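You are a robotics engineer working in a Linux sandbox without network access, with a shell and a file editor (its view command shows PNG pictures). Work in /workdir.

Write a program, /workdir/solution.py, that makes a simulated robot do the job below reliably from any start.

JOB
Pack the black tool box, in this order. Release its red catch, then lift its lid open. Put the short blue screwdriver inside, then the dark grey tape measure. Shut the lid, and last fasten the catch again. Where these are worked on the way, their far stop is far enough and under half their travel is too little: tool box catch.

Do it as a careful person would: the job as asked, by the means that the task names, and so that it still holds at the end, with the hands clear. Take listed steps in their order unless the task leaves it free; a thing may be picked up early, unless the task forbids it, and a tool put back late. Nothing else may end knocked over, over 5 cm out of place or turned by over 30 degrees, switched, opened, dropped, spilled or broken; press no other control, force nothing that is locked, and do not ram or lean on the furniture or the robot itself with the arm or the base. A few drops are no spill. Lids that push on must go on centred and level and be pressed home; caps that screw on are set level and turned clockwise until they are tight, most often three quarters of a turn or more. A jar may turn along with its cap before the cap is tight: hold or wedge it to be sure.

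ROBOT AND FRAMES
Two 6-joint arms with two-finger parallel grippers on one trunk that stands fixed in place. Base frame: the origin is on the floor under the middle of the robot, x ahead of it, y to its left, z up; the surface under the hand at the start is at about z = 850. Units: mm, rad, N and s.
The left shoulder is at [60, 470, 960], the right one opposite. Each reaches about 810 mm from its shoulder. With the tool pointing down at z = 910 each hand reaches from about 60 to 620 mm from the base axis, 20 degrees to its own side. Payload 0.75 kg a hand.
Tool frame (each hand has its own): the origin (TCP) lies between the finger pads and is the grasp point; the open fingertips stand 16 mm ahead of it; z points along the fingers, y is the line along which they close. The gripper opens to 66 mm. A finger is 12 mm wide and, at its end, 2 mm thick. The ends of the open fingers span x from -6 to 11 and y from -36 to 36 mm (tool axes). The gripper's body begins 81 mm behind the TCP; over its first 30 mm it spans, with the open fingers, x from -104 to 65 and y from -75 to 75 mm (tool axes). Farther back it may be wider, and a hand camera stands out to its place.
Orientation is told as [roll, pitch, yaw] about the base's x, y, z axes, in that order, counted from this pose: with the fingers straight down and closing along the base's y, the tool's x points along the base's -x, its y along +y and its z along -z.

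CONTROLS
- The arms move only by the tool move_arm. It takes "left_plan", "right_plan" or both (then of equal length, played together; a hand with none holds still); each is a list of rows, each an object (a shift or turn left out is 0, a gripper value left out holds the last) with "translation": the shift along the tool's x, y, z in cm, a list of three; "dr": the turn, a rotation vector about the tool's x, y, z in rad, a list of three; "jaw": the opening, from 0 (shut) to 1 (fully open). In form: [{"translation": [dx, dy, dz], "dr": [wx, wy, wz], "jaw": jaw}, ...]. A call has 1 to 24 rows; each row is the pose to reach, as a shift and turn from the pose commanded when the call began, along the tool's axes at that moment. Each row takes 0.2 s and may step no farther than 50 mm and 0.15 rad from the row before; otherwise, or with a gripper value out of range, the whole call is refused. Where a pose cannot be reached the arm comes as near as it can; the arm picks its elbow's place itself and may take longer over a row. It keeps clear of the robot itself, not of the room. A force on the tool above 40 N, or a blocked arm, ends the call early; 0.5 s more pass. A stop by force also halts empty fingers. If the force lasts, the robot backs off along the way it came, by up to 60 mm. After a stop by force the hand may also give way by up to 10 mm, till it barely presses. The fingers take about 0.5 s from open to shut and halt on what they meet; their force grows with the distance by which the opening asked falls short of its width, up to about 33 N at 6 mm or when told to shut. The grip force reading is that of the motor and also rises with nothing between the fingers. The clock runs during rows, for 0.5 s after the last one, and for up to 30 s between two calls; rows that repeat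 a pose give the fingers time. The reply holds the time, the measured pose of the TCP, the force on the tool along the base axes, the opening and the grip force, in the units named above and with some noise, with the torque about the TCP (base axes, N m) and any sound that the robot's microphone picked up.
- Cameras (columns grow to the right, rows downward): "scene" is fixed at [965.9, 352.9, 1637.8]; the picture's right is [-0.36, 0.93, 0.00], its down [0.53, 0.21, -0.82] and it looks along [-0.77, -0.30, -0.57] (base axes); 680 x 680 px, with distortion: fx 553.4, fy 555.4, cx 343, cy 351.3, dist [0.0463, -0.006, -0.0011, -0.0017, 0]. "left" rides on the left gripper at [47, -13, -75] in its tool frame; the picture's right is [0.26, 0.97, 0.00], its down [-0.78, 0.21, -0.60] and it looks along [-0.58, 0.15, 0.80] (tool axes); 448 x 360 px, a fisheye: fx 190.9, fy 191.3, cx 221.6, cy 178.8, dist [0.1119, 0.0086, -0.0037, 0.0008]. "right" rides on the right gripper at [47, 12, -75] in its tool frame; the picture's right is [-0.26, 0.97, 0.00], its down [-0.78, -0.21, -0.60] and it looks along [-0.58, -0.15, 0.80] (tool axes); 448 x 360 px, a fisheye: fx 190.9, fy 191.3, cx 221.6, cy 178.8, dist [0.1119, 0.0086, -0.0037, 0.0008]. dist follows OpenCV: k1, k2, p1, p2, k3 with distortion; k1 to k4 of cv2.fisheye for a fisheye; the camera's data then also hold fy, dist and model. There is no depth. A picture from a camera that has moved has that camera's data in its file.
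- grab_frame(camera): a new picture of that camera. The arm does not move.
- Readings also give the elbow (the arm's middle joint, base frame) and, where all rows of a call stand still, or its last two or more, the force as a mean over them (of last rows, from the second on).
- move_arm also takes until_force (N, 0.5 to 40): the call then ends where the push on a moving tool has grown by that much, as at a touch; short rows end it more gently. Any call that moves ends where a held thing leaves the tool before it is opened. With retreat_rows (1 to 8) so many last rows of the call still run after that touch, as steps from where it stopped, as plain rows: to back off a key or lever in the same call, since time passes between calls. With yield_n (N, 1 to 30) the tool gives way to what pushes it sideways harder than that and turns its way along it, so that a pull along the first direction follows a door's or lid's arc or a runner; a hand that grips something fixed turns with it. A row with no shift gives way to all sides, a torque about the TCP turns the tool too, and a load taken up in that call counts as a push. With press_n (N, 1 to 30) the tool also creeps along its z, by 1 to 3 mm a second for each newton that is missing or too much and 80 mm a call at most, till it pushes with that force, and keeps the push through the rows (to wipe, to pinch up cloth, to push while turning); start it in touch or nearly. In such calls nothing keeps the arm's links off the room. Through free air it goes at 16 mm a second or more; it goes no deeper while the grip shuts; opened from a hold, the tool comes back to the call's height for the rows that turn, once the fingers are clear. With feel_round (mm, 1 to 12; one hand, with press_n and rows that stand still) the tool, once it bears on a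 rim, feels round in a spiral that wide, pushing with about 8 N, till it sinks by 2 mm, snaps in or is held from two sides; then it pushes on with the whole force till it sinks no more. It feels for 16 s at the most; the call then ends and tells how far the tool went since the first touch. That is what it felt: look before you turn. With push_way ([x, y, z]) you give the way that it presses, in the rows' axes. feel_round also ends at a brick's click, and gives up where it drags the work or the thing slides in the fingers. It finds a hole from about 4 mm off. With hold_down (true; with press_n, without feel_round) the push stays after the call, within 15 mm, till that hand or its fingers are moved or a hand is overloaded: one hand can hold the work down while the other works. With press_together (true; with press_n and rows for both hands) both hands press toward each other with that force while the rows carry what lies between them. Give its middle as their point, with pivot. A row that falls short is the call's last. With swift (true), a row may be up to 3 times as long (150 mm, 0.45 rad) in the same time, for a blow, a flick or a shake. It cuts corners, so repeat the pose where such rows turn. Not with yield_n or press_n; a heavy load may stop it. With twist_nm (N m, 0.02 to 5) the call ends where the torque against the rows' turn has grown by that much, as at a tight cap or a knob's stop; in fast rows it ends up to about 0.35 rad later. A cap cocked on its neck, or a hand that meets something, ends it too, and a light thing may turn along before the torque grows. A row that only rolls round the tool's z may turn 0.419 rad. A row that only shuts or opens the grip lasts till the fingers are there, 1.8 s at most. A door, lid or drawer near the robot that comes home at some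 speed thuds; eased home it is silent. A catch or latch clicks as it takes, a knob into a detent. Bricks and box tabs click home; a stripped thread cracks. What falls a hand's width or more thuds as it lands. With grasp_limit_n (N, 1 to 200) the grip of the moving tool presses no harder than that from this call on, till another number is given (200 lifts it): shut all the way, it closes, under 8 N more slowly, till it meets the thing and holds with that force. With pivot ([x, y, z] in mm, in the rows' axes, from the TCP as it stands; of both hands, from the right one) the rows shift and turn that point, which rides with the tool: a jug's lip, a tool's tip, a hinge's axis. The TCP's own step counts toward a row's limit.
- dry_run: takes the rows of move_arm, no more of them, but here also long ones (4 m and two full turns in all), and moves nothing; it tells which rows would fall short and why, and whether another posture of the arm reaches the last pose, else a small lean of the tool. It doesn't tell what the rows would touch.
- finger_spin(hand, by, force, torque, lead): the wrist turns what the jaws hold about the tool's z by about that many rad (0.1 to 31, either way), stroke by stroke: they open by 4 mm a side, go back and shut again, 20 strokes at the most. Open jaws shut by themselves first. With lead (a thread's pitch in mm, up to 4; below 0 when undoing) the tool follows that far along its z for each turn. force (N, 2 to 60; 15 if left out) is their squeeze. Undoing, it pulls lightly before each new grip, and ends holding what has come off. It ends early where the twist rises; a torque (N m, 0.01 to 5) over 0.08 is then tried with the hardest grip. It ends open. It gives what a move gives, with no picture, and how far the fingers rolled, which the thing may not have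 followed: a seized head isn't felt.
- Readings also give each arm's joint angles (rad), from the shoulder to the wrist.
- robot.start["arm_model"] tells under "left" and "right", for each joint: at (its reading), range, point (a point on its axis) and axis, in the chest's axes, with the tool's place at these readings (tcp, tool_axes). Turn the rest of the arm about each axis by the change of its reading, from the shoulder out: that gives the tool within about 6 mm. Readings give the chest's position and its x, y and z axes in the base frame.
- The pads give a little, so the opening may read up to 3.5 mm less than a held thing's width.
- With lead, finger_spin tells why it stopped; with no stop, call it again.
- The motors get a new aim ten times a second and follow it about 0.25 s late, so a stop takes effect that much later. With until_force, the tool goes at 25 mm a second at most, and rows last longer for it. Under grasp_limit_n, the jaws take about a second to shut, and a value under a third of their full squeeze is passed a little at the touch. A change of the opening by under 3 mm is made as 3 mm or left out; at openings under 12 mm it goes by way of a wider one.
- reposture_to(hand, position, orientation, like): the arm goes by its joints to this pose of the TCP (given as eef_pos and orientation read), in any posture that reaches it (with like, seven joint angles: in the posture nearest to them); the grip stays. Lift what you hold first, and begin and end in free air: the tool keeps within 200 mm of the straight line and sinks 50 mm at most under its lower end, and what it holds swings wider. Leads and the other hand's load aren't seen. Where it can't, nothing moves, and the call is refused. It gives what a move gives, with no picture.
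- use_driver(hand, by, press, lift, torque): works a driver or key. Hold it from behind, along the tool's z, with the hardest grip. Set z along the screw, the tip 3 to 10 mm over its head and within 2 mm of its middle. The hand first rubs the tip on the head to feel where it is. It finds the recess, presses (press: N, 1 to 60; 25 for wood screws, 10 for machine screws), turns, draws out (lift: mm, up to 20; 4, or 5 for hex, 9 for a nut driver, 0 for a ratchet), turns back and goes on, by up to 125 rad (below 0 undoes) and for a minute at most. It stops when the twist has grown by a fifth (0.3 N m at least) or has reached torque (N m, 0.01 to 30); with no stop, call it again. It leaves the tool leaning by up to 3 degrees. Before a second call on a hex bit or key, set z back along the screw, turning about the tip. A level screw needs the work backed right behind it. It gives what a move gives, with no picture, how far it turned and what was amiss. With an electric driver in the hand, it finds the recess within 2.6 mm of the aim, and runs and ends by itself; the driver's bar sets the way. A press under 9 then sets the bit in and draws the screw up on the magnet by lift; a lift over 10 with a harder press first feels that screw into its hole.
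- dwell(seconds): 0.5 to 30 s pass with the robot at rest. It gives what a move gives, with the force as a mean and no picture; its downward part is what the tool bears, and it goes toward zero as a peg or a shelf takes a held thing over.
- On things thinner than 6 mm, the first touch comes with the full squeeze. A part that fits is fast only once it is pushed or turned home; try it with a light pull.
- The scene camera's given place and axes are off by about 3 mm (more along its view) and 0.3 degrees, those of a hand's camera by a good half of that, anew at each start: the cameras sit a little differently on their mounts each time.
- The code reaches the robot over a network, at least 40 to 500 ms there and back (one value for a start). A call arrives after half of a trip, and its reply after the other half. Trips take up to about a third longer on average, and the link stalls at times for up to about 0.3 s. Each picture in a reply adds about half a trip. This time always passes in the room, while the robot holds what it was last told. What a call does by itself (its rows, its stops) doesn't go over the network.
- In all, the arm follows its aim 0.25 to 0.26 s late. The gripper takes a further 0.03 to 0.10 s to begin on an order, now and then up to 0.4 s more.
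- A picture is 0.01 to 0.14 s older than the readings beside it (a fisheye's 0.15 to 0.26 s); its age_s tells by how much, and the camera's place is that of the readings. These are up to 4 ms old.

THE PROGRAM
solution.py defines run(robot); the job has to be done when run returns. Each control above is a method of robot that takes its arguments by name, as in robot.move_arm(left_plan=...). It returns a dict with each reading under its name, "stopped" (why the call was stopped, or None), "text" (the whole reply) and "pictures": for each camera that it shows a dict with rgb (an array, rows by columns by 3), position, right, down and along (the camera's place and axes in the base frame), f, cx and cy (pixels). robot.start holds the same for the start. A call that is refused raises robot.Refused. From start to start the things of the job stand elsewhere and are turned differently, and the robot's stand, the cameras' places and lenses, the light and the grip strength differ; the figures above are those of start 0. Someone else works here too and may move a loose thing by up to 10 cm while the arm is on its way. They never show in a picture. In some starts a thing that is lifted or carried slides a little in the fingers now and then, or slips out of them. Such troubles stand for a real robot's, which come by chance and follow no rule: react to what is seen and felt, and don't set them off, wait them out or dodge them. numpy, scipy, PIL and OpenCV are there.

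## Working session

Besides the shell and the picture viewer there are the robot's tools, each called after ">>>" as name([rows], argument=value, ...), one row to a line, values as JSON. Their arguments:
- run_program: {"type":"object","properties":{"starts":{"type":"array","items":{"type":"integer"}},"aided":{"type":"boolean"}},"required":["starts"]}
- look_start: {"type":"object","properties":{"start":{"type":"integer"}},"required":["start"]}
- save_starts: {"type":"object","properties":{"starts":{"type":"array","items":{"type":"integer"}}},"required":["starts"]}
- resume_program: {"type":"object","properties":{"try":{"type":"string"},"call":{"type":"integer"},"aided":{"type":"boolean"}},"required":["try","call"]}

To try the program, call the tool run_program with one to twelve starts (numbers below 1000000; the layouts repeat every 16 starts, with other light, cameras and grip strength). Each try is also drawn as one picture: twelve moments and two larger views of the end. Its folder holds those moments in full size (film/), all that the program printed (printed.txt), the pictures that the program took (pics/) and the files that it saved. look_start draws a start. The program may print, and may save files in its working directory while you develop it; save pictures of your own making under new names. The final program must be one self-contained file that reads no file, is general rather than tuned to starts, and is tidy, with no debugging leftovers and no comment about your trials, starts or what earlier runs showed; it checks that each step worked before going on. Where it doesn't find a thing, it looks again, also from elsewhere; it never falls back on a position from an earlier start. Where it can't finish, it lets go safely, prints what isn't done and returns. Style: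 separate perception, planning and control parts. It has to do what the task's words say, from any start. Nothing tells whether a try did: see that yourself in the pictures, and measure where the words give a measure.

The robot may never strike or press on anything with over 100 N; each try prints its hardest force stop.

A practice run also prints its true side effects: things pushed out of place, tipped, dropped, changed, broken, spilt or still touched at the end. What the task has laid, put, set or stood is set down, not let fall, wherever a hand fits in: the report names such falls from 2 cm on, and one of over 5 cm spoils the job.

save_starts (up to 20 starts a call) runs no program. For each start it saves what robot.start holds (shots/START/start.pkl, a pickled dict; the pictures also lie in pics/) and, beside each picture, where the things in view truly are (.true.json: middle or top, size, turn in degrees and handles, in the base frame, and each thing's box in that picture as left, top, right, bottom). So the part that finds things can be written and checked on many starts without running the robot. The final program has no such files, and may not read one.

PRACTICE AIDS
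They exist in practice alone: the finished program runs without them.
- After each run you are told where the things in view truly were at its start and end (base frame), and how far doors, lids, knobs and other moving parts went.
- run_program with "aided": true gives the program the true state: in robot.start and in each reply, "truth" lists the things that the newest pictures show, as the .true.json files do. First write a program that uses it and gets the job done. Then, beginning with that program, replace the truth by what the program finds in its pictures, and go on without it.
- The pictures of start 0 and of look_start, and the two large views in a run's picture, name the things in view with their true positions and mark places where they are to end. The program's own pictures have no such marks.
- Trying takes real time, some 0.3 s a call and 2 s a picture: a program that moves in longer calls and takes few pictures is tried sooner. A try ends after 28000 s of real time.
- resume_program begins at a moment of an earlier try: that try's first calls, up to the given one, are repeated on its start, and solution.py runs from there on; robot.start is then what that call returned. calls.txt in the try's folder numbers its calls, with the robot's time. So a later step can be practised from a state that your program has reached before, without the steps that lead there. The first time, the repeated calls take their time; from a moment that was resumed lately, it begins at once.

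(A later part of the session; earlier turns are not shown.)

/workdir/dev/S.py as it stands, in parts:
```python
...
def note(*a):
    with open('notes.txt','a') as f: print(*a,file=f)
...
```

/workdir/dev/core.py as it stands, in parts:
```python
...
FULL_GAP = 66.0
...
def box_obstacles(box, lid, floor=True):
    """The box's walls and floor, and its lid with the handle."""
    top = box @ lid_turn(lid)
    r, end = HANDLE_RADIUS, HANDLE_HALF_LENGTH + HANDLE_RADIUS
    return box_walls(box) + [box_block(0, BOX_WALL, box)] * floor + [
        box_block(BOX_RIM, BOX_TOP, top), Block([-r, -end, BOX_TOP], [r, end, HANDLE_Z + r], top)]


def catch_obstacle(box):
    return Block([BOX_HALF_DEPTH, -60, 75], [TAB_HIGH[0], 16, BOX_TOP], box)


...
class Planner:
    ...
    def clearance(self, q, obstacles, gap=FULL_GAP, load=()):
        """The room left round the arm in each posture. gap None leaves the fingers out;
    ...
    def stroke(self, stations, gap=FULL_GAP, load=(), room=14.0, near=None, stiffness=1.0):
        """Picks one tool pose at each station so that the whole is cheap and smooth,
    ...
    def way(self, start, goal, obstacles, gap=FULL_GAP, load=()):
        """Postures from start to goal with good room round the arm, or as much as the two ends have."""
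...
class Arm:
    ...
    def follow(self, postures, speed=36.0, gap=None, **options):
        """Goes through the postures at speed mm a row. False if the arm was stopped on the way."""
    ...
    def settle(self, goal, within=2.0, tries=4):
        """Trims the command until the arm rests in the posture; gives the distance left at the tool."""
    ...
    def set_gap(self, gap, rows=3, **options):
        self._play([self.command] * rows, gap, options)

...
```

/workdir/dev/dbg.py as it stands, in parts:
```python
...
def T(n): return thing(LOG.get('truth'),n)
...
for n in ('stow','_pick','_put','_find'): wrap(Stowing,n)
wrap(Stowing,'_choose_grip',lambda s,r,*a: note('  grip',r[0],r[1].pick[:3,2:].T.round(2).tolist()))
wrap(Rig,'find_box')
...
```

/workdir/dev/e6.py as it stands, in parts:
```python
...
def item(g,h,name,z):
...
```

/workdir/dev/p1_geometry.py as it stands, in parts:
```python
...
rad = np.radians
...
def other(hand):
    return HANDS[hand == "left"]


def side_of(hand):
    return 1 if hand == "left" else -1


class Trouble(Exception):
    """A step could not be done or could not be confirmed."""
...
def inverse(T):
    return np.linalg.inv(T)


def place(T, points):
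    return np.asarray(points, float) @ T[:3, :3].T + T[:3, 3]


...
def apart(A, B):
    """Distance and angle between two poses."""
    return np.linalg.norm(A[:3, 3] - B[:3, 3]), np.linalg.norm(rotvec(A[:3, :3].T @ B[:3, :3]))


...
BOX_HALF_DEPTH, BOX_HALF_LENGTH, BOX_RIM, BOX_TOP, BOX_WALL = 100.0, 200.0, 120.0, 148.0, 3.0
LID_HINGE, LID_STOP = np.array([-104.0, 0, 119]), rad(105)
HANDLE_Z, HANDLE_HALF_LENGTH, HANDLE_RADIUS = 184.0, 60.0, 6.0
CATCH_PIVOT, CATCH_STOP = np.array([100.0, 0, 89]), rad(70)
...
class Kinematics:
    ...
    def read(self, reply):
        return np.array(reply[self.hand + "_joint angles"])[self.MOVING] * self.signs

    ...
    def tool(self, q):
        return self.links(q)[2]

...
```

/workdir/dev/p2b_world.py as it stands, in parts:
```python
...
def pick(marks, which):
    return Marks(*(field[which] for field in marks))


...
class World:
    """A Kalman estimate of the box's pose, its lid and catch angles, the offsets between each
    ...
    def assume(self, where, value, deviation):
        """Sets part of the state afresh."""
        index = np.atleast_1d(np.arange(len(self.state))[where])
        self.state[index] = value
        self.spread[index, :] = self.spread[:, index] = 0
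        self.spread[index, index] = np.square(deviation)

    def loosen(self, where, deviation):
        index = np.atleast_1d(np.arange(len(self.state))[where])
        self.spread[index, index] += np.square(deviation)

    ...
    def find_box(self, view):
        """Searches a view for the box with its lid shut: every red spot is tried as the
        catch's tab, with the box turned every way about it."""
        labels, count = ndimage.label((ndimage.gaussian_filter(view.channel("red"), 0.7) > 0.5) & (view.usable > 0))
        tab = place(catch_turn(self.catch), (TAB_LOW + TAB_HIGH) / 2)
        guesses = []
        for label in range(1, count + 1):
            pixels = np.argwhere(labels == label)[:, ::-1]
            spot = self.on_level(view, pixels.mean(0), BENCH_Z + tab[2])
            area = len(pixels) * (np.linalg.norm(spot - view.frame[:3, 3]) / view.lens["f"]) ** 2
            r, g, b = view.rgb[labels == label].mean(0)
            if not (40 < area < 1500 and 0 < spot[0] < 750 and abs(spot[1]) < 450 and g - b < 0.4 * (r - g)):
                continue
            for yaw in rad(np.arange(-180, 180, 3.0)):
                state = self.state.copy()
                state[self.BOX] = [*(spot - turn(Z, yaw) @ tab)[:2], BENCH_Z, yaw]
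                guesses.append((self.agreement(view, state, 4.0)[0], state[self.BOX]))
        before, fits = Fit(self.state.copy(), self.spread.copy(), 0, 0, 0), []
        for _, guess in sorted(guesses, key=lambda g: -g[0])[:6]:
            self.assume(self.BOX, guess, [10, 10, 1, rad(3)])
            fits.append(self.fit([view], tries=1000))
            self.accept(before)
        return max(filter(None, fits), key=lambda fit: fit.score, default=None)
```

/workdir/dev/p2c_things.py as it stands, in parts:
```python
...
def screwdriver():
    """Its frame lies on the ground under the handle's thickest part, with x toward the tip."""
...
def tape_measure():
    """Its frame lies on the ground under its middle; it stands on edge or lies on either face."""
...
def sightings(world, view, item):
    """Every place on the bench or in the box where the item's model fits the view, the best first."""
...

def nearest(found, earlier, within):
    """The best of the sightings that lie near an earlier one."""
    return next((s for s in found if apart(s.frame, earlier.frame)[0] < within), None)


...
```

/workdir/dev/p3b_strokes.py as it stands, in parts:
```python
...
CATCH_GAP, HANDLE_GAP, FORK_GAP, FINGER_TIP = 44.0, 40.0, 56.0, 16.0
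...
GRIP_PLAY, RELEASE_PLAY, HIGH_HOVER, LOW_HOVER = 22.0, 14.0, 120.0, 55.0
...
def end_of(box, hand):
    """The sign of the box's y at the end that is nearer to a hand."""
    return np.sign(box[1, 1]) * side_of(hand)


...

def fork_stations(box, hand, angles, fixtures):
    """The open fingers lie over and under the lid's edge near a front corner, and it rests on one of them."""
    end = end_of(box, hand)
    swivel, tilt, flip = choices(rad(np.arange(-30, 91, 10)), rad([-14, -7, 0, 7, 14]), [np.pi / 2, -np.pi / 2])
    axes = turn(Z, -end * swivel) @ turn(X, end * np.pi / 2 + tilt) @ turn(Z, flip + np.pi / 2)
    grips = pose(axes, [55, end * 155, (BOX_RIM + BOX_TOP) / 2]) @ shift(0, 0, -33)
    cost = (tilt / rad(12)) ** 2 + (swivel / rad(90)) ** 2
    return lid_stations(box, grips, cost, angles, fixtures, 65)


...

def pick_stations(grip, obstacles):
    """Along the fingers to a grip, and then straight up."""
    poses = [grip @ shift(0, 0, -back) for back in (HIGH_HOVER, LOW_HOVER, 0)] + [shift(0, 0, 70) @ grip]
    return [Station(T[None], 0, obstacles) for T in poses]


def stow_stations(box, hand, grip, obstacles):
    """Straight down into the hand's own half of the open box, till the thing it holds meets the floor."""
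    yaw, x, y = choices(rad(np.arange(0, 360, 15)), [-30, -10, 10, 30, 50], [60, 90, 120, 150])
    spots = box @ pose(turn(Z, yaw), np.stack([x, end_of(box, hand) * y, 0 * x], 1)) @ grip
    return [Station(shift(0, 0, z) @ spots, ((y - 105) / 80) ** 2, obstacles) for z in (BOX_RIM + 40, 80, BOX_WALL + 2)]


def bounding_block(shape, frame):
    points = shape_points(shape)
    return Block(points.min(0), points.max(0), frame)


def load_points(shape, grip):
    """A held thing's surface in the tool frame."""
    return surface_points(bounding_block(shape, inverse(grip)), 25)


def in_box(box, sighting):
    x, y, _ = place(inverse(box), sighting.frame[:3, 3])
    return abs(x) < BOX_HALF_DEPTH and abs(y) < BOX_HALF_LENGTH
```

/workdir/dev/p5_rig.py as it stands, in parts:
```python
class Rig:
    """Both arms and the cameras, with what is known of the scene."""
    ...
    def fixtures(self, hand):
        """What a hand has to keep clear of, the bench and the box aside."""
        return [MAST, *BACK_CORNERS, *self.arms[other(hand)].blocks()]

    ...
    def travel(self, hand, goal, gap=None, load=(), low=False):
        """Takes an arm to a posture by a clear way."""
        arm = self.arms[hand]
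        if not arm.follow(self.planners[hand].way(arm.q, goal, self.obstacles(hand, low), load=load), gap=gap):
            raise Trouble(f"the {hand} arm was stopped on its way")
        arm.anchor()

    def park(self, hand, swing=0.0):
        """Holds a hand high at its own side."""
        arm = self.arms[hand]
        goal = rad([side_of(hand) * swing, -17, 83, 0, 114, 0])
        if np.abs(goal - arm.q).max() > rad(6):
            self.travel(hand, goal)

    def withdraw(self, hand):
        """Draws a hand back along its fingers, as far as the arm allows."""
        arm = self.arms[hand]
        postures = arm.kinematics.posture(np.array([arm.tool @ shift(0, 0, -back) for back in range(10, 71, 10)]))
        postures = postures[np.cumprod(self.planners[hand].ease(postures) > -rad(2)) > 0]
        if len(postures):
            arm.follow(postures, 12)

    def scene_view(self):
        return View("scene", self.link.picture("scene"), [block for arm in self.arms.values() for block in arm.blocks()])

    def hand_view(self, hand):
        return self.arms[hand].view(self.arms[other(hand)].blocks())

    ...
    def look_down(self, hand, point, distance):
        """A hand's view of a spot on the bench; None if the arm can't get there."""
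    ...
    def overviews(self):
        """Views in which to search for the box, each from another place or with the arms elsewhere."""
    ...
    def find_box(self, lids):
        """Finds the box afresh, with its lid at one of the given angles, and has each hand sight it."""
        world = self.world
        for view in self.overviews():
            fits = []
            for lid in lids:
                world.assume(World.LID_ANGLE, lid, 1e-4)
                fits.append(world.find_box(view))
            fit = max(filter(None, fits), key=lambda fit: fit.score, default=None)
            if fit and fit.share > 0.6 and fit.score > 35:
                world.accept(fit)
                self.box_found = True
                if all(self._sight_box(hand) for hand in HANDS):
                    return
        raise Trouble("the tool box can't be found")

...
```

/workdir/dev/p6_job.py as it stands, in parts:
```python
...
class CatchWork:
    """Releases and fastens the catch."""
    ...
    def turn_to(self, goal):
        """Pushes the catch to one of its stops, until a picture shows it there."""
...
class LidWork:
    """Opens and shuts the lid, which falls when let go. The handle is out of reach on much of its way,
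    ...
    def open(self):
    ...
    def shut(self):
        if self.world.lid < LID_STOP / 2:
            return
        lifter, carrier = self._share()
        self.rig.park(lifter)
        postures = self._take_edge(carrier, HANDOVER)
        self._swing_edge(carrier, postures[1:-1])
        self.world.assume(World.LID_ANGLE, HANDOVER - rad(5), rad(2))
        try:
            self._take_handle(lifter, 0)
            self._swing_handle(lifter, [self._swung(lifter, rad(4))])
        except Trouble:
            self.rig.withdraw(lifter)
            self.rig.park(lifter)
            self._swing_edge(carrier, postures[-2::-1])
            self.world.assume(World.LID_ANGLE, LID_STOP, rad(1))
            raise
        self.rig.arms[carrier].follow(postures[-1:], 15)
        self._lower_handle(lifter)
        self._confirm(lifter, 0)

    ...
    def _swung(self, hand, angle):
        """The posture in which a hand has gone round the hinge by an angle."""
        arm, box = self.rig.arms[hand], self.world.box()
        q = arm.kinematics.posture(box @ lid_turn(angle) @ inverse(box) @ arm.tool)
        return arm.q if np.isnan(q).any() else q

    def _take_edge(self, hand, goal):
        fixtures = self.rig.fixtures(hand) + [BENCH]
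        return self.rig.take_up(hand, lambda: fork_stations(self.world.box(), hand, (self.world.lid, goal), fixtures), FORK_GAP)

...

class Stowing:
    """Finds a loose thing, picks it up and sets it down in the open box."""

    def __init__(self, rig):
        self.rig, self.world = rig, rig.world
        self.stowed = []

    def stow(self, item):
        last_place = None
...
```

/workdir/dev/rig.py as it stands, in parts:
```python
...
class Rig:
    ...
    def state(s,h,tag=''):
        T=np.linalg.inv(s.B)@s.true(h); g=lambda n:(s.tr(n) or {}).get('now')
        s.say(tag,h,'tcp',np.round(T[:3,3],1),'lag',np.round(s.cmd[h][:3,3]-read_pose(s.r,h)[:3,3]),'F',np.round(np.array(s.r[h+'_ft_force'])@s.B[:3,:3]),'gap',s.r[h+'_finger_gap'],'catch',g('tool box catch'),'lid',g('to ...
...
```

```bash
cd /workdir/dev; python3 - <<'E'
def sub(f,a,b):
    s=open(f).read(); assert s.count(a)==1,(f,a,s.count(a)); open(f,'w').write(s.replace(a,b))
f='p6_job.py'
sub(f,'''        arm, box = self.rig.arms[hand], self.world.box()
        if arm.follow(postures, 7):
            arm.settle(postures[-1], within=4, tries=3)
        x, _, z = place(inverse(box), arm.tool[:3, 3]) - LID_HINGE
        angle = np.arctan2(z, x) - np.arctan2(HANDLE_Z - LID_HINGE[2], -LID_HINGE[0])
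        self.world.assume(World.LID_ANGLE, max(angle, 0), rad(2))
''','''        arm, box = self.rig.arms[hand], self.world.box()
        goal = handle_angle(box, arm.kinematics.tool(postures[-1]))
        if arm.follow(postures, 7):
            for _ in range(3):
                arm.settle(self._swung(hand, goal - handle_angle(box, arm.tool)), within=4, tries=1)
        self.world.assume(World.LID_ANGLE, max(handle_angle(box, arm.tool), 0), rad(2))
''')
sub('p3b_strokes.py','''def fork_stations(''','''def handle_angle(box, tool):
    """The lid's angle when its handle is in the tool."""
    x, _, z = place(inverse(box), tool[:3, 3]) - LID_HINGE
    return np.arctan2(z, x) - np.arctan2(HANDLE_Z - LID_HINGE[2], -LID_HINGE[0])


def fork_stations(''')
s=open(f).read()
i=s.index('class Stowing:')
s=s[:i]+'''Held = namedtuple("Held", "hand shape hold lift")


class Stowing:
    """Finds a loose thing, picks it up and sets it down in the open box."""

    def __init__(self, rig):
        self.rig, self.world = rig, rig.world
        self.stowed = []

    def stow(self, item):
        """Goes on until a picture shows the thing in the box; one that slipped is found and taken again."""
        if self.world.lid < LID_STOP / 2:
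            raise Trouble("the lid is shut")
        sighting, was_set_down = self._find(item), False
        for _ in range(8):
            inside = in_box(self.world.box(), sighting)
            choice = None if inside and was_set_down else self._choose_grip(item, sighting)
            if choice is None and inside:
                self.stowed.append(bounding_block(sighting.shape, sighting.frame))
                return
            if choice is None:
                raise Trouble(f"the {item.name} lies where no hand can grip it")
            hand, held = choice[0], self._pick(item, sighting, *choice)
            was_set_down = held is not None and self._put(held)
            sighting = self._find(item, self.rig.hand_view(hand), self.rig.arms[hand].tool[:3, 3])
        raise Trouble(f"the {item.name} doesn't stay in the hand")

    def _views(self, item, last_place):
        """Views of where the thing was last, of the bench round the box, and into the box."""
        box = self.world.box()
        for hand in (item.hand, other(item.hand)):
            self.rig.park(other(hand))
            end = place(box, [0, end_of(box, hand) * BOX_HALF_LENGTH, 0])
            beside = [end + [x, side_of(hand) * y, 0] for x, y in
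                      ((0, 150), (140, 120), (-110, 120), (50, 330), (0, -100), (210, -100), (-160, -100))]
            for point in ([] if last_place is None else [last_place]) + beside:
                yield self.rig.look_down(hand, point, 270)
            self.rig.park(hand)
            yield self.rig.scene_view()

    def _find(self, item, first_view=None, last_place=None):
        for view in filter(None, chain([first_view], self._views(item, last_place))):
            for sighting in sightings(self.world, view, item):
                return sighting
        raise Trouble(f"the {item.name} can't be found")

    def _surroundings(self, hand):
        obstacles = box_obstacles(self.world.box(), self.world.lid, floor=False)
        return obstacles + [catch_obstacle(self.world.box())] + self.rig.fixtures(hand) + self.stowed

    def _stow_stroke(self, hand, shape, hold):
        stations = stow_stations(self.world.box(), hand, hold, self._surroundings(hand))
        return self.rig.planners[hand].stroke(stations, shape.width + RELEASE_PLAY, load_points(shape, hold), room=30,
                                              near=self.rig.arms[hand].q, stiffness=0.02)

    def _pick_stroke(self, hand, sighting, grip):
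        stations = pick_stations(sighting.frame @ grip.pick, self._surroundings(hand))
        return self.rig.planners[hand].stroke(stations, open_gap(sighting.shape), room=14)

    def _choose_grip(self, item, sighting):
        """The hand and the grip that serve best both for picking up and for setting down; None if there is none."""
        shape = sighting.shape
        for hand in (item.hand, other(item.hand)):
            self.rig.park(other(hand))
            costs = [grip.cost + self._pick_stroke(hand, sighting, grip).cost for grip in shape.grips]
            best, least = None, np.inf
            for k in np.argsort(costs)[:10]:
                if costs[k] + 2 < least:
                    total = costs[k] + self._stow_stroke(hand, shape, shape.grips[k].hold).cost
                    best, least = (k, total) if total < least else (best, least)
            if best is not None:
                return hand, shape.grips[best]
        return None

    def _close_in(self, item, sighting, hand, grip):
        """Comes down on the thing in stages and looks at each. Gives the postures that pick it up,
        or None if it isn't where it was."""
        for stage in (0, 1, 1, 1):
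            postures = self._pick_stroke(hand, sighting, grip).postures
            if postures is None:
                return None
            self.rig.travel(hand, postures[stage], open_gap(sighting.shape), low=True)
            seen = seen_again(sightings(self.world, self.rig.hand_view(hand), item), sighting)
            if seen is None:
                return None
            if stage == 1 and apart(seen.frame, sighting.frame)[0] < 8 and seen.visible > 0.8:
                newest = self._pick_stroke(hand, seen, grip).postures
                return postures if newest is None else newest
            sighting = seen
        return None

    def _pick(self, item, sighting, hand, grip):
        """Grips and lifts the thing; None if it got away."""
        arm, postures = self.rig.arms[hand], self._close_in(item, sighting, hand, grip)
        if postures is None:
            return None
        held = Held(hand, sighting.shape, grip.hold, postures[2:])
        if arm.follow(postures[1:3], 12):
            arm.settle(postures[2], tries=3)
            arm.set_gap(0, rows=4)
            if self._holds(held):
                arm.follow(postures[3:], 15)
                if self._holds(held):
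                    return held
        arm.set_gap(open_gap(held.shape))
        self.rig.withdraw(hand)
        return None

    def _holds(self, held):
        return abs(self.rig.arms[held.hand].gap - held.shape.width) < 11

    def _put(self, held):
        """Carries the thing over the rim and lets go of it on the box's floor. False if it slipped on the way."""
        arm, load = self.rig.arms[held.hand], load_points(held.shape, held.hold)
        postures = self._stow_stroke(held.hand, held.shape, held.hold).postures
        try:
            if postures is None:
                raise Trouble("no room is found in the box")
            self.rig.travel(held.hand, postures[0], load=load, low=True)
        except Trouble:
            if self._holds(held):
                self.rig.travel(held.hand, held.lift[1], load=load, low=True)
                self._set_down(held, held.lift[::-1])
                raise
        if self._holds(held):
            return self._set_down(held, postures)
        arm.set_gap(open_gap(held.shape))
        return False

    def _set_down(self, held, postures):
        """Lowers the thing through the postures, lets go, and comes back up. False if it slipped before."""
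        arm = self.rig.arms[held.hand]
        if arm.follow(postures[1:], 12):
            arm.settle(postures[-1], within=3, tries=2)
        was_held = self._holds(held)
        arm.set_gap(held.shape.width + RELEASE_PLAY)
        arm.follow(postures[-2::-1] if was_held else postures[:1], 20)
        return was_held


def accomplish(rig, name, step):
    """Does one step. After a trouble the hands come clear and the box is found afresh before another go."""
    for attempt in range(4):
        try:
            if attempt:
                rig.stand_clear()
                rig.find_box((0, LID_STOP))
            step()
            return True
        except Trouble as trouble:
            print(f"While trying to {name}: {trouble}.")
    return False


def run(robot):
    rig = Rig(robot)
    catch, lid, stowing = CatchWork(rig), LidWork(rig), Stowing(rig)

    def pack(item):
        lid.open()
        stowing.stow(item)

    steps = [("find the tool box", lambda: rig.box_found or rig.find_box((0,))),
             ("release the catch", lambda: catch.turn_to(CATCH_STOP)),
             ("open the lid", lid.open),
             ("put the screwdriver in", lambda: pack(screwdriver())),
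             ("put the tape measure in", lambda: pack(tape_measure())),
             ("shut the lid", lid.shut),
             ("fasten the catch", lambda: catch.turn_to(0))]
    while steps and accomplish(rig, *steps[0]):
        del steps[0]
    rig.stand_clear()
    print("Not done: " + ", ".join(name for name, _ in steps) + "." if steps else "The tool box is packed and fastened.")
'''
s=s.replace('''        if self.world.lid < LID_STOP / 2:
            raise Trouble("the lid is shut")
''','')
open(f,'w').write(s)
sub('p3b_strokes.py','''def pick_stations(''','''def open_gap(shape):
    return min(shape.width + GRIP_PLAY, FULL_GAP)


def pick_stations(''')
sub('p2c_things.py','''def nearest(found, earlier, within):
    """The best of the sightings that lie near an earlier one."""
    return next((s for s in found if apart(s.frame, earlier.frame)[0] < within), None)
''','''def seen_again(found, earlier):
    """The best of the sightings if it shows the thing lying as it did earlier, else None."""
    for sighting in found[:1]:
        distance, angle = apart(sighting.frame, earlier.frame)
        if sighting.shape is earlier.shape and distance < 20 and angle < rad(25):
            return sighting
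    return None
''')
f='p5_rig.py'
sub(f,'''    def scene_view(self):''','''    def stand_clear(self):
        """Frees both hands from whatever they are at and parks them, as far as that can be done."""
        for hand, arm in self.arms.items():
            try:
                if self.planners[hand].clearance(arm.q, self.obstacles(hand))[0] < 15:
                    arm.set_gap(max(arm.gap, HANDLE_GAP))
                    self.withdraw(hand)
                self.park(hand)
            except Trouble as trouble:
                print(f"While standing clear: {trouble}.")

    def scene_view(self):''')
sub(f,'''        world = self.world
        for view in self.overviews():''','''        world = self.world
        if self.box_found:
            world.loosen(World.CATCH_ANGLE, rad(10))
        for view in self.overviews():''')
sub('p2b_world.py','''        guesses = []
''','''        guesses = [(np.inf, self.state[self.BOX].copy())]
''')
sub('p2b_world.py','''        """Searches a view for the box with its lid shut: every red spot is tried as the
        catch's tab, with the box turned every way about it."""''','''        """Searches a view for the box: where it was last seen, and with every red spot tried as the
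        catch's tab and the box turned every way about it."""''')
sub('dbg.py','''lambda s,r,*a: note('  grip',r[0],r[1].pick[:3,2:].T.round(2).tolist()))''','''lambda s,r,*a: note('  grip',r and (r[0],r[1].pick[:3,2:].T.round(2).tolist())))''')
E
./build.sh dbg.py; python3 -c "import sys; sys.path.insert(0,'/workdir'); import solution"
```

```text
(no output)
```

>>> run_program(starts=[33,34,36,37,38,39,40,41,42,43,45,47], aided=true)

```text
start 33: the program ran to its end; ended at 279 s after 116 calls; force stops 0; side effects: none; picture: runs/010_start33/film.png
truly, at the start (base frame, mm): tool box catch middle [221.0, -52.0, 961.0], turned to 0.0 degrees (shut 0.0, open 70.0); tool box lid middle [332.0, -52.0, 996.0], turned to -0.0 degrees (shut 0.0, open 105.0); stubby screwdriver middle [260.0, 259.0, 866.0], turned -157.0 degrees; tool box middle [336.0, -52.0, 912.0], turned 4.0 degrees; tape measure middle [320.0, -331.0, 883.0], turned 33.0 degrees; press ram middle [720.0, 500.0, 1074.0], slid to -0.0 (shut 0.0, open 42.0); press lever middle [741.0, 440.0, 1227.0], turned to -0.0 degrees (shut 0.0, open 95.0)
truly, at the end (base frame, mm): tool box catch middle [245.0, -60.0, 961.0], turned to 0.0 degrees (shut 0.0, open 70.0); tool box lid middle [356.0, -61.0, 996.0], turned to -0.0 degrees (shut 0.0, open 105.0); tool box middle [360.0, -61.0, 912.0], turned 4.0 degrees
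truly, parts that move: tool box catch turns from 0 (shut) to 70 (open) degrees: 0 at the start, 0 to 70 on the way, 0 at the end; tool box lid turns from 0 (shut) to 105 (open) degrees: -0 at the start, -0 to 105 on the way, -0 at the end; press ram slides from 0 (shut) to 42 (open) mm: -0 at the start, -0 to -0 on the way, -0 at the end; press lever turns from 0 (shut) to 95 (open) degrees: -0 at the start, -0 to -0 on the way, -0 at the end; bronze bush of cover one slides from 0 (shut) to 14 (open) mm: 0 at the start, 0 to 0 on the way, 0 at the end; right bench drawer slides from 0 (shut) to 380 (open) mm: 0 at the start, 0 to 0 on the way, 0 at the end; left bench drawer slides from 0 (shut) to 380 (open) mm: 0 at the start, 0 to 0 on the way, 0 at the end; parts scale tare button slides from 0 (shut) to 2 (open) mm: -0 at the start, -0 to -0 on the way, -0 at the end
The tool box is packed and fastened.

start 34: the program ran to its end; ended at 382 s after 153 calls; force stops 3, the hardest at 40 N; side effects: tool box was pushed out of place; picture: runs/010_start34/film.png
truly, at the start (base frame, mm): tool box catch middle [314.0, -25.0, 961.0], turned to 0.0 degrees (shut 0.0, open 70.0); tool box lid middle [422.0, -52.0, 996.0], turned to -0.0 degrees (shut 0.0, open 105.0); stubby screwdriver middle [461.0, 382.0, 866.0], turned -55.0 degrees; tool box middle [426.0, -53.0, 912.0], turned -9.0 degrees; tape measure middle [328.0, -389.0, 883.0], turned 99.0 degrees
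truly, at the end (base frame, mm): tool box catch middle [303.0, -90.0, 961.0], turned to 0.0 degrees (shut 0.0, open 70.0); tool box lid middle [412.0, -110.0, 996.0], turned to -0.0 degrees (shut 0.0, open 105.0); tool box middle [417.0, -111.0, 912.0], turned -6.0 degrees
truly, parts that move: tool box catch turns from 0 (shut) to 70 (open) degrees: 0 at the start, 0 to 70 on the way, 0 at the end; tool box lid turns from 0 (shut) to 105 (open) degrees: -0 at the start, -0 to 105 on the way, -0 at the end; right bench drawer slides from 0 (shut) to 380 (open) mm: 0 at the start, 0 to 0 on the way, 0 at the end; bronze bush of cover one slides from 0 (shut) to 14 (open) mm: 0 at the start, 0 to 0 on the way, 0 at the end; bronze bush of cover two slides from 0 (shut) to 14 (open) mm: 0 at the start, 0 to 0 on the way, 0 at the end; left bench drawer slides from 0 (shut) to 380 (open) mm: 0 at the start, 0 to 0 on the way, 0 at the end; press ram slides from 0 (shut) to 42 (open) mm: -0 at the start, -0 to -0 on the way, -0 at the end; heater switch turns from 0 (shut) to 90 (open) degrees: 0 at the start, 0 to 0 on the way, 0 at the end
While trying to open the lid: the box doesn't look as expected.
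While trying to shut the lid: the lid isn't where it should be.
The tool box is packed and fastened.

start 36: the program ran to its end; ended at 357 s after 152 calls; force stops 1, the hardest at 40 N; side effects: tool box was pushed out of place; picture: runs/010_start36/film.png
truly, at the start (base frame, mm): tool box catch middle [189.0, -41.0, 961.0], turned to 0.0 degrees (shut 0.0, open 70.0); tool box lid middle [300.0, -50.0, 996.0], turned to -0.0 degrees (shut 0.0, open 105.0); stubby screwdriver middle [363.0, 256.0, 866.0], turned -100.0 degrees; tool box middle [304.0, -50.0, 912.0], turned 0.0 degrees; tape measure middle [330.0, -351.0, 883.0], turned 109.0 degrees; grease tin middle [510.0, -100.0, 869.0], turned -90.0 degrees; bronze bush of cover one middle [500.0, 270.0, 884.0], slid to 0.0 (shut 0.0, open 14.0); bearing cover middle [500.0, 270.0, 865.0], turned -90.0 degrees; press ram middle [720.0, 450.0, 1074.0], slid to -0.0 (shut 0.0, open 42.0); ball bearing middle [500.0, 20.0, 859.0], turned -90.0 degrees; press lever middle [741.0, 391.0, 1227.0], turned to -0.0 degrees (shut 0.0, open 95.0)
truly, at the end (base frame, mm): tool box catch middle [225.0, 24.0, 961.0], turned to 0.0 degrees (shut 0.0, open 70.0); tool box lid middle [335.0, 9.0, 996.0], turned to -0.0 degrees (shut 0.0, open 105.0); tool box middle [339.0, 9.0, 912.0], turned -3.0 degrees; bearing cover middle [500.0, 270.0, 865.0], turned -90.0 degrees; press ram middle [720.0, 450.0, 1074.0], slid to -0.0 (shut 0.0, open 42.0)
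truly, parts that move: tool box catch turns from 0 (shut) to 70 (open) degrees: 0 at the start, 0 to 70 on the way, 0 at the end; tool box lid turns from 0 (shut) to 105 (open) degrees: -0 at the start, -0 to 105 on the way, -0 at the end; bronze bush of cover one slides from 0 (shut) to 14 (open) mm: 0 at the start, 0 to 0 on the way, 0 at the end; press ram slides from 0 (shut) to 42 (open) mm: -0 at the start, -0 to -0 on the way, -0 at the end; press lever turns from 0 (shut) to 95 (open) degrees: -0 at the start, -0 to -0 on the way, -0 at the end; bronze bush of cover two slides from 0 (shut) to 14 (open) mm: 0 at the start, 0 to 0 on the way, 0 at the end; right bench drawer slides from 0 (shut) to 380 (open) mm: 0 at the start, 0 to 0 on the way, 0 at the end; left bench drawer slides from 0 (shut) to 380 (open) mm: 0 at the start, 0 to 0 on the way, 0 at the end
While trying to shut the lid: the box doesn't look as expected.
While trying to shut the lid: the lid isn't where it should be.
The tool box is packed and fastened.

start 37: the program ran to its end; ended at 352 s after 162 calls; force stops 0; side effects: none; picture: runs/010_start37/film.png
truly, at the start (base frame, mm): tool box catch middle [250.0, -44.0, 961.0], turned to 0.0 degrees (shut 0.0, open 70.0); tool box lid middle [361.0, -55.0, 996.0], turned to -0.0 degrees (shut 0.0, open 105.0); stubby screwdriver middle [348.0, 251.0, 866.0], turned 80.0 degrees; tool box middle [365.0, -55.0, 912.0], turned -1.0 degrees; tape measure middle [324.0, -483.0, 883.0], turned -117.0 degrees; grease tin middle [580.0, -144.0, 869.0], turned -90.0 degrees; press ram middle [720.0, 450.0, 1074.0], slid to -0.0 (shut 0.0, open 42.0); press lever middle [741.0, 390.0, 1227.0], turned to -0.0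 degrees (shut 0.0, open 95.0)
truly, at the end (base frame, mm): tool box catch middle [296.0, -48.0, 961.0], turned to 0.0 degrees (shut 0.0, open 70.0); tool box lid middle [405.0, -68.0, 996.0], turned to -0.0 degrees (shut 0.0, open 105.0); tool box middle [409.0, -69.0, 912.0], turned -6.0 degrees; press lever middle [741.0, 390.0, 1227.0], turned to -0.0 degrees (shut 0.0, open 95.0)
truly, parts that move: tool box catch turns from 0 (shut) to 70 (open) degrees: 0 at the start, 0 to 70 on the way, 0 at the end; tool box lid turns from 0 (shut) to 105 (open) degrees: -0 at the start, -0 to 105 on the way, -0 at the end; press ram slides from 0 (shut) to 42 (open) mm: -0 at the start, -0 to -0 on the way, -0 at the end; press lever turns from 0 (shut) to 95 (open) degrees: -0 at the start, -0 to -0 on the way, -0 at the end; bronze bush of cover one slides from 0 (shut) to 14 (open) mm: 0 at the start, 0 to 0 on the way, 0 at the end; bronze bush of cover two slides from 0 (shut) to 14 (open) mm: 0 at the start, 0 to 0 on the way, 0 at the end; heater switch turns from 0 (shut) to 90 (open) degrees: 0 at the start, 0 to 0 on the way, 0 at the end; left bench drawer slides from 0 (shut) to 380 (open) mm: 0 at the start, 0 to 0 on the way, 0 at the end
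While trying to open the lid: the box doesn't look as expected.
While trying to open the lid: the lid isn't where it should be.
The tool box is packed and fastened.

start 38: the program ran to its end; ended at 477 s after 208 calls; force stops 1, the hardest at 40 N; side effects: tool box was pushed out of place; picture: runs/010_start38/film.png
truly, at the start (base frame, mm): tool box catch middle [309.0, -25.0, 961.0], turned to 0.0 degrees (shut 0.0, open 70.0); tool box lid middle [420.0, -34.0, 996.0], turned to -0.0 degrees (shut 0.0, open 105.0); stubby screwdriver middle [428.0, 357.0, 866.0], turned 111.0 degrees; tool box middle [424.0, -34.0, 912.0], turned 0.0 degrees; tape measure middle [458.0, -289.0, 883.0], turned -124.0 degrees
truly, at the end (base frame, mm): tool box catch middle [367.0, -64.0, 960.0], turned to 6.8 degrees (shut 0.0, open 70.0); tool box lid middle [478.0, -60.0, 996.0], turned to -0.0 degrees (shut 0.0, open 105.0); tool box middle [482.0, -59.0, 912.0], turned 8.0 degrees
truly, parts that move: tool box catch turns from 0 (shut) to 70 (open) degrees: 0 at the start, 0 to 70 on the way, 6.8 at the end; tool box lid turns from 0 (shut) to 105 (open) degrees: -0 at the start, -0 to 105 on the way, -0 at the end; bronze bush of cover one slides from 0 (shut) to 14 (open) mm: 0 at the start, 0 to 0 on the way, 0 at the end; bronze bush of cover two slides from 0 (shut) to 14 (open) mm: 0 at the start, 0 to 0 on the way, 0 at the end; heater switch turns from 0 (shut) to 90 (open) degrees: 0 at the start, 0 to 0 on the way, 0 at the end; right bench drawer slides from 0 (shut) to 380 (open) mm: 0 at the start, 0 to 0 on the way, 0 at the end; left bench drawer slides from 0 (shut) to 380 (open) mm: 0 at the start, 0 to 0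 on the way, 0 at the end; parts scale tare button slides from 0 (shut) to 2 (open) mm: -0 at the start, -0 to -0 on the way, -0 at the end
While trying to fasten the catch: the catch isn't to be seen.
While trying to fasten the catch: the catch isn't to be seen.
While trying to fasten the catch: the catch isn't to be seen.
While trying to fasten the catch: the catch isn't to be seen.
Not done: fasten the catch.

start 39: the program ran to its end; ended at 302 s after 131 calls; force stops 1, the hardest at 40 N; side effects: tool box was pushed out of place; picture: runs/010_start39/film.png
truly, at the start (base frame, mm): tool box catch middle [255.0, -137.0, 961.0], turned to 0.0 degrees (shut 0.0, open 70.0); tool box lid middle [365.0, -120.0, 996.0], turned to -0.0 degrees (shut 0.0, open 105.0); stubby screwdriver middle [332.0, 176.0, 866.0], turned 155.0 degrees; tool box middle [369.0, -119.0, 912.0], turned 13.0 degrees; tape measure middle [437.0, -412.0, 883.0], turned -103.0 degrees; press ram middle [720.0, 500.0, 1074.0], slid to -0.0 (shut 0.0, open 42.0); press lever middle [741.0, 441.0, 1227.0], turned to -0.0 degrees (shut 0.0, open 95.0)
truly, at the end (base frame, mm): tool box catch middle [239.0, -5.0, 961.0], turned to 0.0 degrees (shut 0.0, open 70.0); tool box lid middle [349.0, -12.0, 996.0], turned to -0.0 degrees (shut 0.0, open 105.0); tool box middle [354.0, -12.0, 912.0], turned 1.0 degrees; press ram middle [720.0, 500.0, 1074.0], slid to -0.0 (shut 0.0, open 42.0); press lever middle [741.0, 441.0, 1227.0], turned to -0.0 degrees (shut 0.0, open 95.0)
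truly, parts that move: tool box catch turns from 0 (shut) to 70 (open) degrees: 0 at the start, 0 to 70 on the way, 0 at the end; tool box lid turns from 0 (shut) to 105 (open) degrees: -0 at the start, -0 to 105 on the way, -0 at the end; press ram slides from 0 (shut) to 42 (open) mm: -0 at the start, -0 to -0 on the way, -0 at the end; press lever turns from 0 (shut) to 95 (open) degrees: -0 at the start, -0 to -0 on the way, -0 at the end; bronze bush of cover one slides from 0 (shut) to 14 (open) mm: 0 at the start, 0 to 0 on the way, 0 at the end; right bench drawer slides from 0 (shut) to 380 (open) mm: 0 at the start, 0 to 0 on the way, 0 at the end; parts scale tare button slides from 0 (shut) to 2 (open) mm: -0 at the start, -0 to -0 on the way, -0 at the end; left bench drawer slides from 0 (shut) to 380 (open) mm: 0 at the start, 0 to 0 on the way, 0 at the end
While trying to shut the lid: the lid isn't where it should be.
The tool box is packed and fastened.

start 40: the program ran to its end; ended at 324 s after 133 calls; force stops 1, the hardest at 40 N; side effects: tool box was pushed out of place; picture: runs/010_start40/film.png
truly, at the start (base frame, mm): tool box catch middle [272.0, 30.0, 961.0], turned to 0.0 degrees (shut 0.0, open 70.0); tool box lid middle [382.0, 14.0, 996.0], turned to -0.0 degrees (shut 0.0, open 105.0); stubby screwdriver middle [394.0, 333.0, 866.0], turned -31.0 degrees; tool box middle [386.0, 14.0, 912.0], turned -4.0 degrees; tape measure middle [280.0, -238.0, 883.0], turned 179.0 degrees; ball bearing middle [570.0, 113.0, 859.0], turned -90.0 degrees
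truly, at the end (base frame, mm): tool box catch middle [265.0, -42.0, 961.0], turned to 0.0 degrees (shut 0.0, open 70.0); tool box lid middle [376.0, -48.0, 996.0], turned to -0.0 degrees (shut 0.0, open 105.0); tool box middle [380.0, -47.0, 912.0], turned 2.0 degrees; bronze bush of cover one middle [570.0, 363.0, 884.0], slid to 0.0 (shut 0.0, open 14.0); bearing cover middle [570.0, 363.0, 865.0], turned -90.0 degrees
truly, parts that move: tool box catch turns from 0 (shut) to 70 (open) degrees: 0 at the start, 0 to 70 on the way, 0 at the end; tool box lid turns from 0 (shut) to 105 (open) degrees: -0 at the start, -0 to 105 on the way, -0 at the end; bronze bush of cover one slides from 0 (shut) to 14 (open) mm: 0 at the start, 0 to 0 on the way, 0 at the end; press ram slides from 0 (shut) to 42 (open) mm: -0 at the start, -0 to -0 on the way, -0 at the end; press lever turns from 0 (shut) to 95 (open) degrees: -0 at the start, -0 to -0 on the way, -0 at the end; bronze bush of cover two slides from 0 (shut) to 14 (open) mm: 0 at the start, 0 to 0 on the way, 0 at the end; heater switch turns from 0 (shut) to 90 (open) degrees: 0 at the start, 0 to 0 on the way, 0 at the end; left bench drawer slides from 0 (shut) to 380 (open) mm: 0 at the start, 0 to 0 on the way, 0 at the end
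While trying to fasten the catch: the box doesn't look as expected.
The tool box is packed and fastened.

start 41: the program ran to its end; ended at 408 s after 174 calls; force stops 0; side effects: none; picture: runs/010_start41/film.png
truly, at the start (base frame, mm): tool box catch middle [317.0, 31.0, 961.0], turned to 0.0 degrees (shut 0.0, open 70.0); tool box lid middle [427.0, 13.0, 996.0], turned to -0.0 degrees (shut 0.0, open 105.0); stubby screwdriver middle [454.0, 289.0, 866.0], turned 57.0 degrees; tool box middle [431.0, 13.0, 912.0], turned -5.0 degrees; tape measure middle [435.0, -296.0, 883.0], turned 152.0 degrees
truly, at the end (base frame, mm): tool box catch middle [358.0, 7.0, 961.0], turned to 0.0 degrees (shut 0.0, open 70.0); tool box lid middle [469.0, 5.0, 996.0], turned to -0.0 degrees (shut 0.0, open 105.0); tool box middle [474.0, 5.0, 912.0], turned 4.0 degrees
truly, parts that move: tool box catch turns from 0 (shut) to 70 (open) degrees: 0 at the start, 0 to 70 on the way, 0 at the end; tool box lid turns from 0 (shut) to 105 (open) degrees: -0 at the start, -0 to 105 on the way, -0 at the end; bronze bush of cover one slides from 0 (shut) to 14 (open) mm: 0 at the start, 0 to 0 on the way, 0 at the end; bronze bush of cover two slides from 0 (shut) to 14 (open) mm: 0 at the start, 0 to 0 on the way, 0 at the end; press lever turns from 0 (shut) to 95 (open) degrees: -0 at the start, -0 to -0 on the way, -0 at the end; left bench drawer slides from 0 (shut) to 380 (open) mm: 0 at the start, 0 to 0 on the way, 0 at the end; press ram slides from 0 (shut) to 42 (open) mm: -0 at the start, -0 to -0 on the way, -0 at the end; right bench drawer slides from 0 (shut) to 380 (open) mm: 0 at the start, 0 to 0 on the way, 0 at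 the end
While trying to open the lid: the box doesn't look as expected.
While trying to open the lid: the box doesn't look as expected.
The tool box is packed and fastened.

start 42: the program ran to its end; ended at 418 s after 178 calls; force stops 2, the hardest at 40 N; side effects: tool box was pushed out of place; picture: runs/010_start42/film.png
truly, at the start (base frame, mm): tool box catch middle [200.0, 59.0, 961.0], turned to 0.0 degrees (shut 0.0, open 70.0); tool box lid middle [311.0, 50.0, 996.0], turned to -0.0 degrees (shut 0.0, open 105.0); stubby screwdriver middle [326.0, 305.0, 866.0], turned -32.0 degrees; tool box middle [315.0, 50.0, 912.0], turned 0.0 degrees; tape measure middle [396.0, -291.0, 883.0], turned 147.0 degrees; ball bearing middle [511.0, 120.0, 859.0], turned -90.0 degrees; bronze bush of cover one middle [511.0, 370.0, 884.0], slid to 0.0 (shut 0.0, open 14.0); ball bearing middle [541.0, 230.0, 859.0], turned -90.0 degrees; bearing cover middle [511.0, 370.0, 865.0], turned -90.0 degrees
truly, at the end (base frame, mm): tool box catch middle [241.0, -14.0, 961.0], turned to 0.0 degrees (shut 0.0, open 70.0); tool box lid middle [352.0, -13.0, 996.0], turned to -0.0 degrees (shut 0.0, open 105.0); tool box middle [356.0, -12.0, 912.0], turned 5.0 degrees; bearing cover middle [511.0, 370.0, 865.0], turned -90.0 degrees; press ram middle [720.0, 550.0, 1074.0], slid to -0.0 (shut 0.0, open 42.0); press lever middle [741.0, 491.0, 1227.0], turned to -0.0 degrees (shut 0.0, open 95.0)
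truly, parts that move: tool box catch turns from 0 (shut) to 70 (open) degrees: 0 at the start, 0 to 70 on the way, 0 at the end; tool box lid turns from 0 (shut) to 105 (open) degrees: -0 at the start, -0 to 105 on the way, -0 at the end; bronze bush of cover one slides from 0 (shut) to 14 (open) mm: 0 at the start, 0 to 0 on the way, 0 at the end; press ram slides from 0 (shut) to 42 (open) mm: -0 at the start, -0 to -0 on the way, -0 at the end; press lever turns from 0 (shut) to 95 (open) degrees: -0 at the start, -0 to -0 on the way, -0 at the end; bronze bush of cover two slides from 0 (shut) to 14 (open) mm: 0 at the start, 0 to 0 on the way, 0 at the end; left bench drawer slides from 0 (shut) to 380 (open) mm: 0 at the start, 0 to 0 on the way, 0 at the end; right bench drawer slides from 0 (shut) to 380 (open) mm: 0 at the start, 0 to 0 on the way, 0 at the end
While trying to open the lid: the box doesn't look as expected.
While trying to shut the lid: the handle isn't between the fingers.
The tool box is packed and fastened.

start 43: the program ran to its end; ended at 217 s after 97 calls; force stops 0; side effects: none; picture: runs/010_start43/film.png
truly, at the start (base frame, mm): tool box catch middle [373.0, -41.0, 961.0], turned to 0.0 degrees (shut 0.0, open 70.0); tool box lid middle [484.0, -50.0, 996.0], turned to -0.0 degrees (shut 0.0, open 105.0); stubby screwdriver middle [459.0, 262.0, 866.0], turned -23.0 degrees; tool box middle [488.0, -50.0, 912.0], turned 0.0 degrees; tape measure middle [536.0, -304.0, 883.0], turned -4.0 degrees
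truly, at the end (base frame, mm): tool box catch middle [396.0, -9.0, 938.0], turned to 70.0 degrees (shut 0.0, open 70.0); tool box lid middle [502.0, -49.0, 996.0], turned to -0.0 degrees (shut 0.0, open 105.0); stubby screwdriver middle [459.0, 262.0, 866.0], turned -23.0 degrees; tool box middle [506.0, -50.0, 912.0], turned -9.0 degrees; tape measure middle [536.0, -304.0, 883.0], turned -4.0 degrees
truly, parts that move: tool box catch turns from 0 (shut) to 70 (open) degrees: 0 at the start, 0 to 70 on the way, 70 at the end; tool box lid turns from 0 (shut) to 105 (open) degrees: -0 at the start, -0 to 16.8 on the way, -0 at the end; right bench drawer slides from 0 (shut) to 380 (open) mm: 0 at the start, 0 to 0 on the way, 0 at the end; bronze bush of cover one slides from 0 (shut) to 14 (open) mm: 0 at the start, 0 to 0 on the way, 0 at the end; left bench drawer slides from 0 (shut) to 380 (open) mm: 0 at the start, 0 to 0 on the way, 0 at the end; bronze bush of cover two slides from 0 (shut) to 14 (open) mm: 0 at the start, 0 to 0 on the way, 0 at the end; heater switch turns from 0 (shut) to 90 (open) degrees: 0 at the start, 0 to 0 on the way, 0 at the end; parts scale tare button slides from 0 (shut) to 2 (open) mm: -0 at the start, -0 to -0 on the way, -0 at the end
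While trying to open the lid: the box doesn't look as expected.
While trying to open the lid: the box doesn't look as expected.
While trying to open the lid: the left arm can't reach its work.
While trying to open the lid: the left arm can't reach its work.
Not done: open the lid, put the screwdriver in, put the tape measure in, shut the lid, fasten the catch.

start 45: the program ran to its end; ended at 214 s after 100 calls; force stops 0; side effects: none; picture: runs/010_start45/film.png
truly, at the start (base frame, mm): tool box catch middle [431.0, -103.0, 961.0], turned to 0.0 degrees (shut 0.0, open 70.0); tool box lid middle [321.0, -88.0, 996.0], turned to -0.0 degrees (shut 0.0, open 105.0); stubby screwdriver middle [310.0, 271.0, 866.0], turned -163.0 degrees; tool box middle [317.0, -88.0, 912.0], turned 177.0 degrees; tape measure middle [268.0, -367.0, 883.0], turned 134.0 degrees; grease tin middle [514.0, -150.0, 869.0], turned -90.0 degrees; press ram middle [720.0, 400.0, 1074.0], slid to -0.0 (shut 0.0, open 42.0); bronze bush of cover one middle [504.0, 220.0, 884.0], slid to 0.0 (shut 0.0, open 14.0)
truly, at the end (base frame, mm): tool box catch middle [431.0, -102.0, 961.0], turned to 0.0 degrees (shut 0.0, open 70.0); tool box lid middle [321.0, -88.0, 996.0], turned to -0.0 degrees (shut 0.0, open 105.0); stubby screwdriver middle [314.0, -13.0, 869.0], turned -141.0 degrees; tool box middle [317.0, -88.0, 912.0], turned 177.0 degrees; tape measure middle [321.0, -176.0, 886.0], turned 157.0 degrees; bronze bush of cover one middle [504.0, 220.0, 884.0], slid to 0.0 (shut 0.0, open 14.0)
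truly, parts that move: tool box catch turns from 0 (shut) to 70 (open) degrees: 0 at the start, 0 to 70 on the way, 0 at the end; tool box lid turns from 0 (shut) to 105 (open) degrees: -0 at the start, -0 to 105 on the way, -0 at the end; press ram slides from 0 (shut) to 42 (open) mm: -0 at the start, -0 to -0 on the way, -0 at the end; bronze bush of cover one slides from 0 (shut) to 14 (open) mm: 0 at the start, 0 to 0 on the way, 0 at the end; bronze bush of cover two slides from 0 (shut) to 14 (open) mm: 0 at the start, 0 to 0 on the way, 0 at the end; left bench drawer slides from 0 (shut) to 380 (open) mm: 0 at the start, 0 to 0 on the way, 0 at the end; press lever turns from 0 (shut) to 95 (open) degrees: -0 at the start, -0 to -0 on the way, -0 at the end; right bench drawer slides from 0 (shut) to 380 (open) mm: 0 at the start, 0 to 0 on the way, 0 at the end
The tool box is packed and fastened.

start 47: the program ran to its end; ended at 348 s after 146 calls; force stops 0; side effects: tool box was pushed out of place; picture: runs/010_start47/film.png
truly, at the start (base frame, mm): tool box catch middle [241.0, 59.0, 961.0], turned to 0.0 degrees (shut 0.0, open 70.0); tool box lid middle [352.0, 50.0, 996.0], turned to -0.0 degrees (shut 0.0, open 105.0); stubby screwdriver middle [401.0, 398.0, 866.0], turned -139.0 degrees; tool box middle [356.0, 50.0, 912.0], turned 0.0 degrees; tape measure middle [312.0, -293.0, 883.0], turned 141.0 degrees; ball bearing middle [552.0, 120.0, 859.0], turned -90.0 degrees; ball bearing middle [582.0, 230.0, 859.0], turned -90.0 degrees; bronze bush of cover one middle [552.0, 370.0, 884.0], slid to 0.0 (shut 0.0, open 14.0)
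truly, at the end (base frame, mm): tool box catch middle [237.0, -55.0, 961.0], turned to 0.0 degrees (shut 0.0, open 70.0); tool box lid middle [346.0, -32.0, 996.0], turned to -0.0 degrees (shut 0.0, open 105.0); tool box middle [350.0, -31.0, 912.0], turned 17.0 degrees; bronze bush of cover one middle [552.0, 370.0, 884.0], slid to 0.0 (shut 0.0, open 14.0); bearing cover middle [552.0, 370.0, 865.0], turned -90.0 degrees
truly, parts that move: tool box catch turns from 0 (shut) to 70 (open) degrees: 0 at the start, 0 to 70 on the way, 0 at the end; tool box lid turns from 0 (shut) to 105 (open) degrees: -0 at the start, -0 to 105 on the way, -0 at the end; bronze bush of cover one slides from 0 (shut) to 14 (open) mm: 0 at the start, 0 to 0 on the way, 0 at the end; bronze bush of cover two slides from 0 (shut) to 14 (open) mm: 0 at the start, 0 to 0 on the way, 0 at the end; left bench drawer slides from 0 (shut) to 380 (open) mm: 0 at the start, 0 to 0 on the way, 0 at the end; right bench drawer slides from 0 (shut) to 380 (open) mm: 0 at the start, 0 to 0 on the way, 0 at the end; heater switch turns from 0 (shut) to 90 (open) degrees: 0 at the start, 0 to 0 on the way, 0 at the end; parts scale tare button slides from 0 (shut) to 2 (open) mm: -0 at the start, -0 to -0 on the way, -0 at the end
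While trying to shut the lid: the box doesn't look as expected.
While trying to shut the lid: the lid isn't where it should be.
The tool box is packed and fastened.
```

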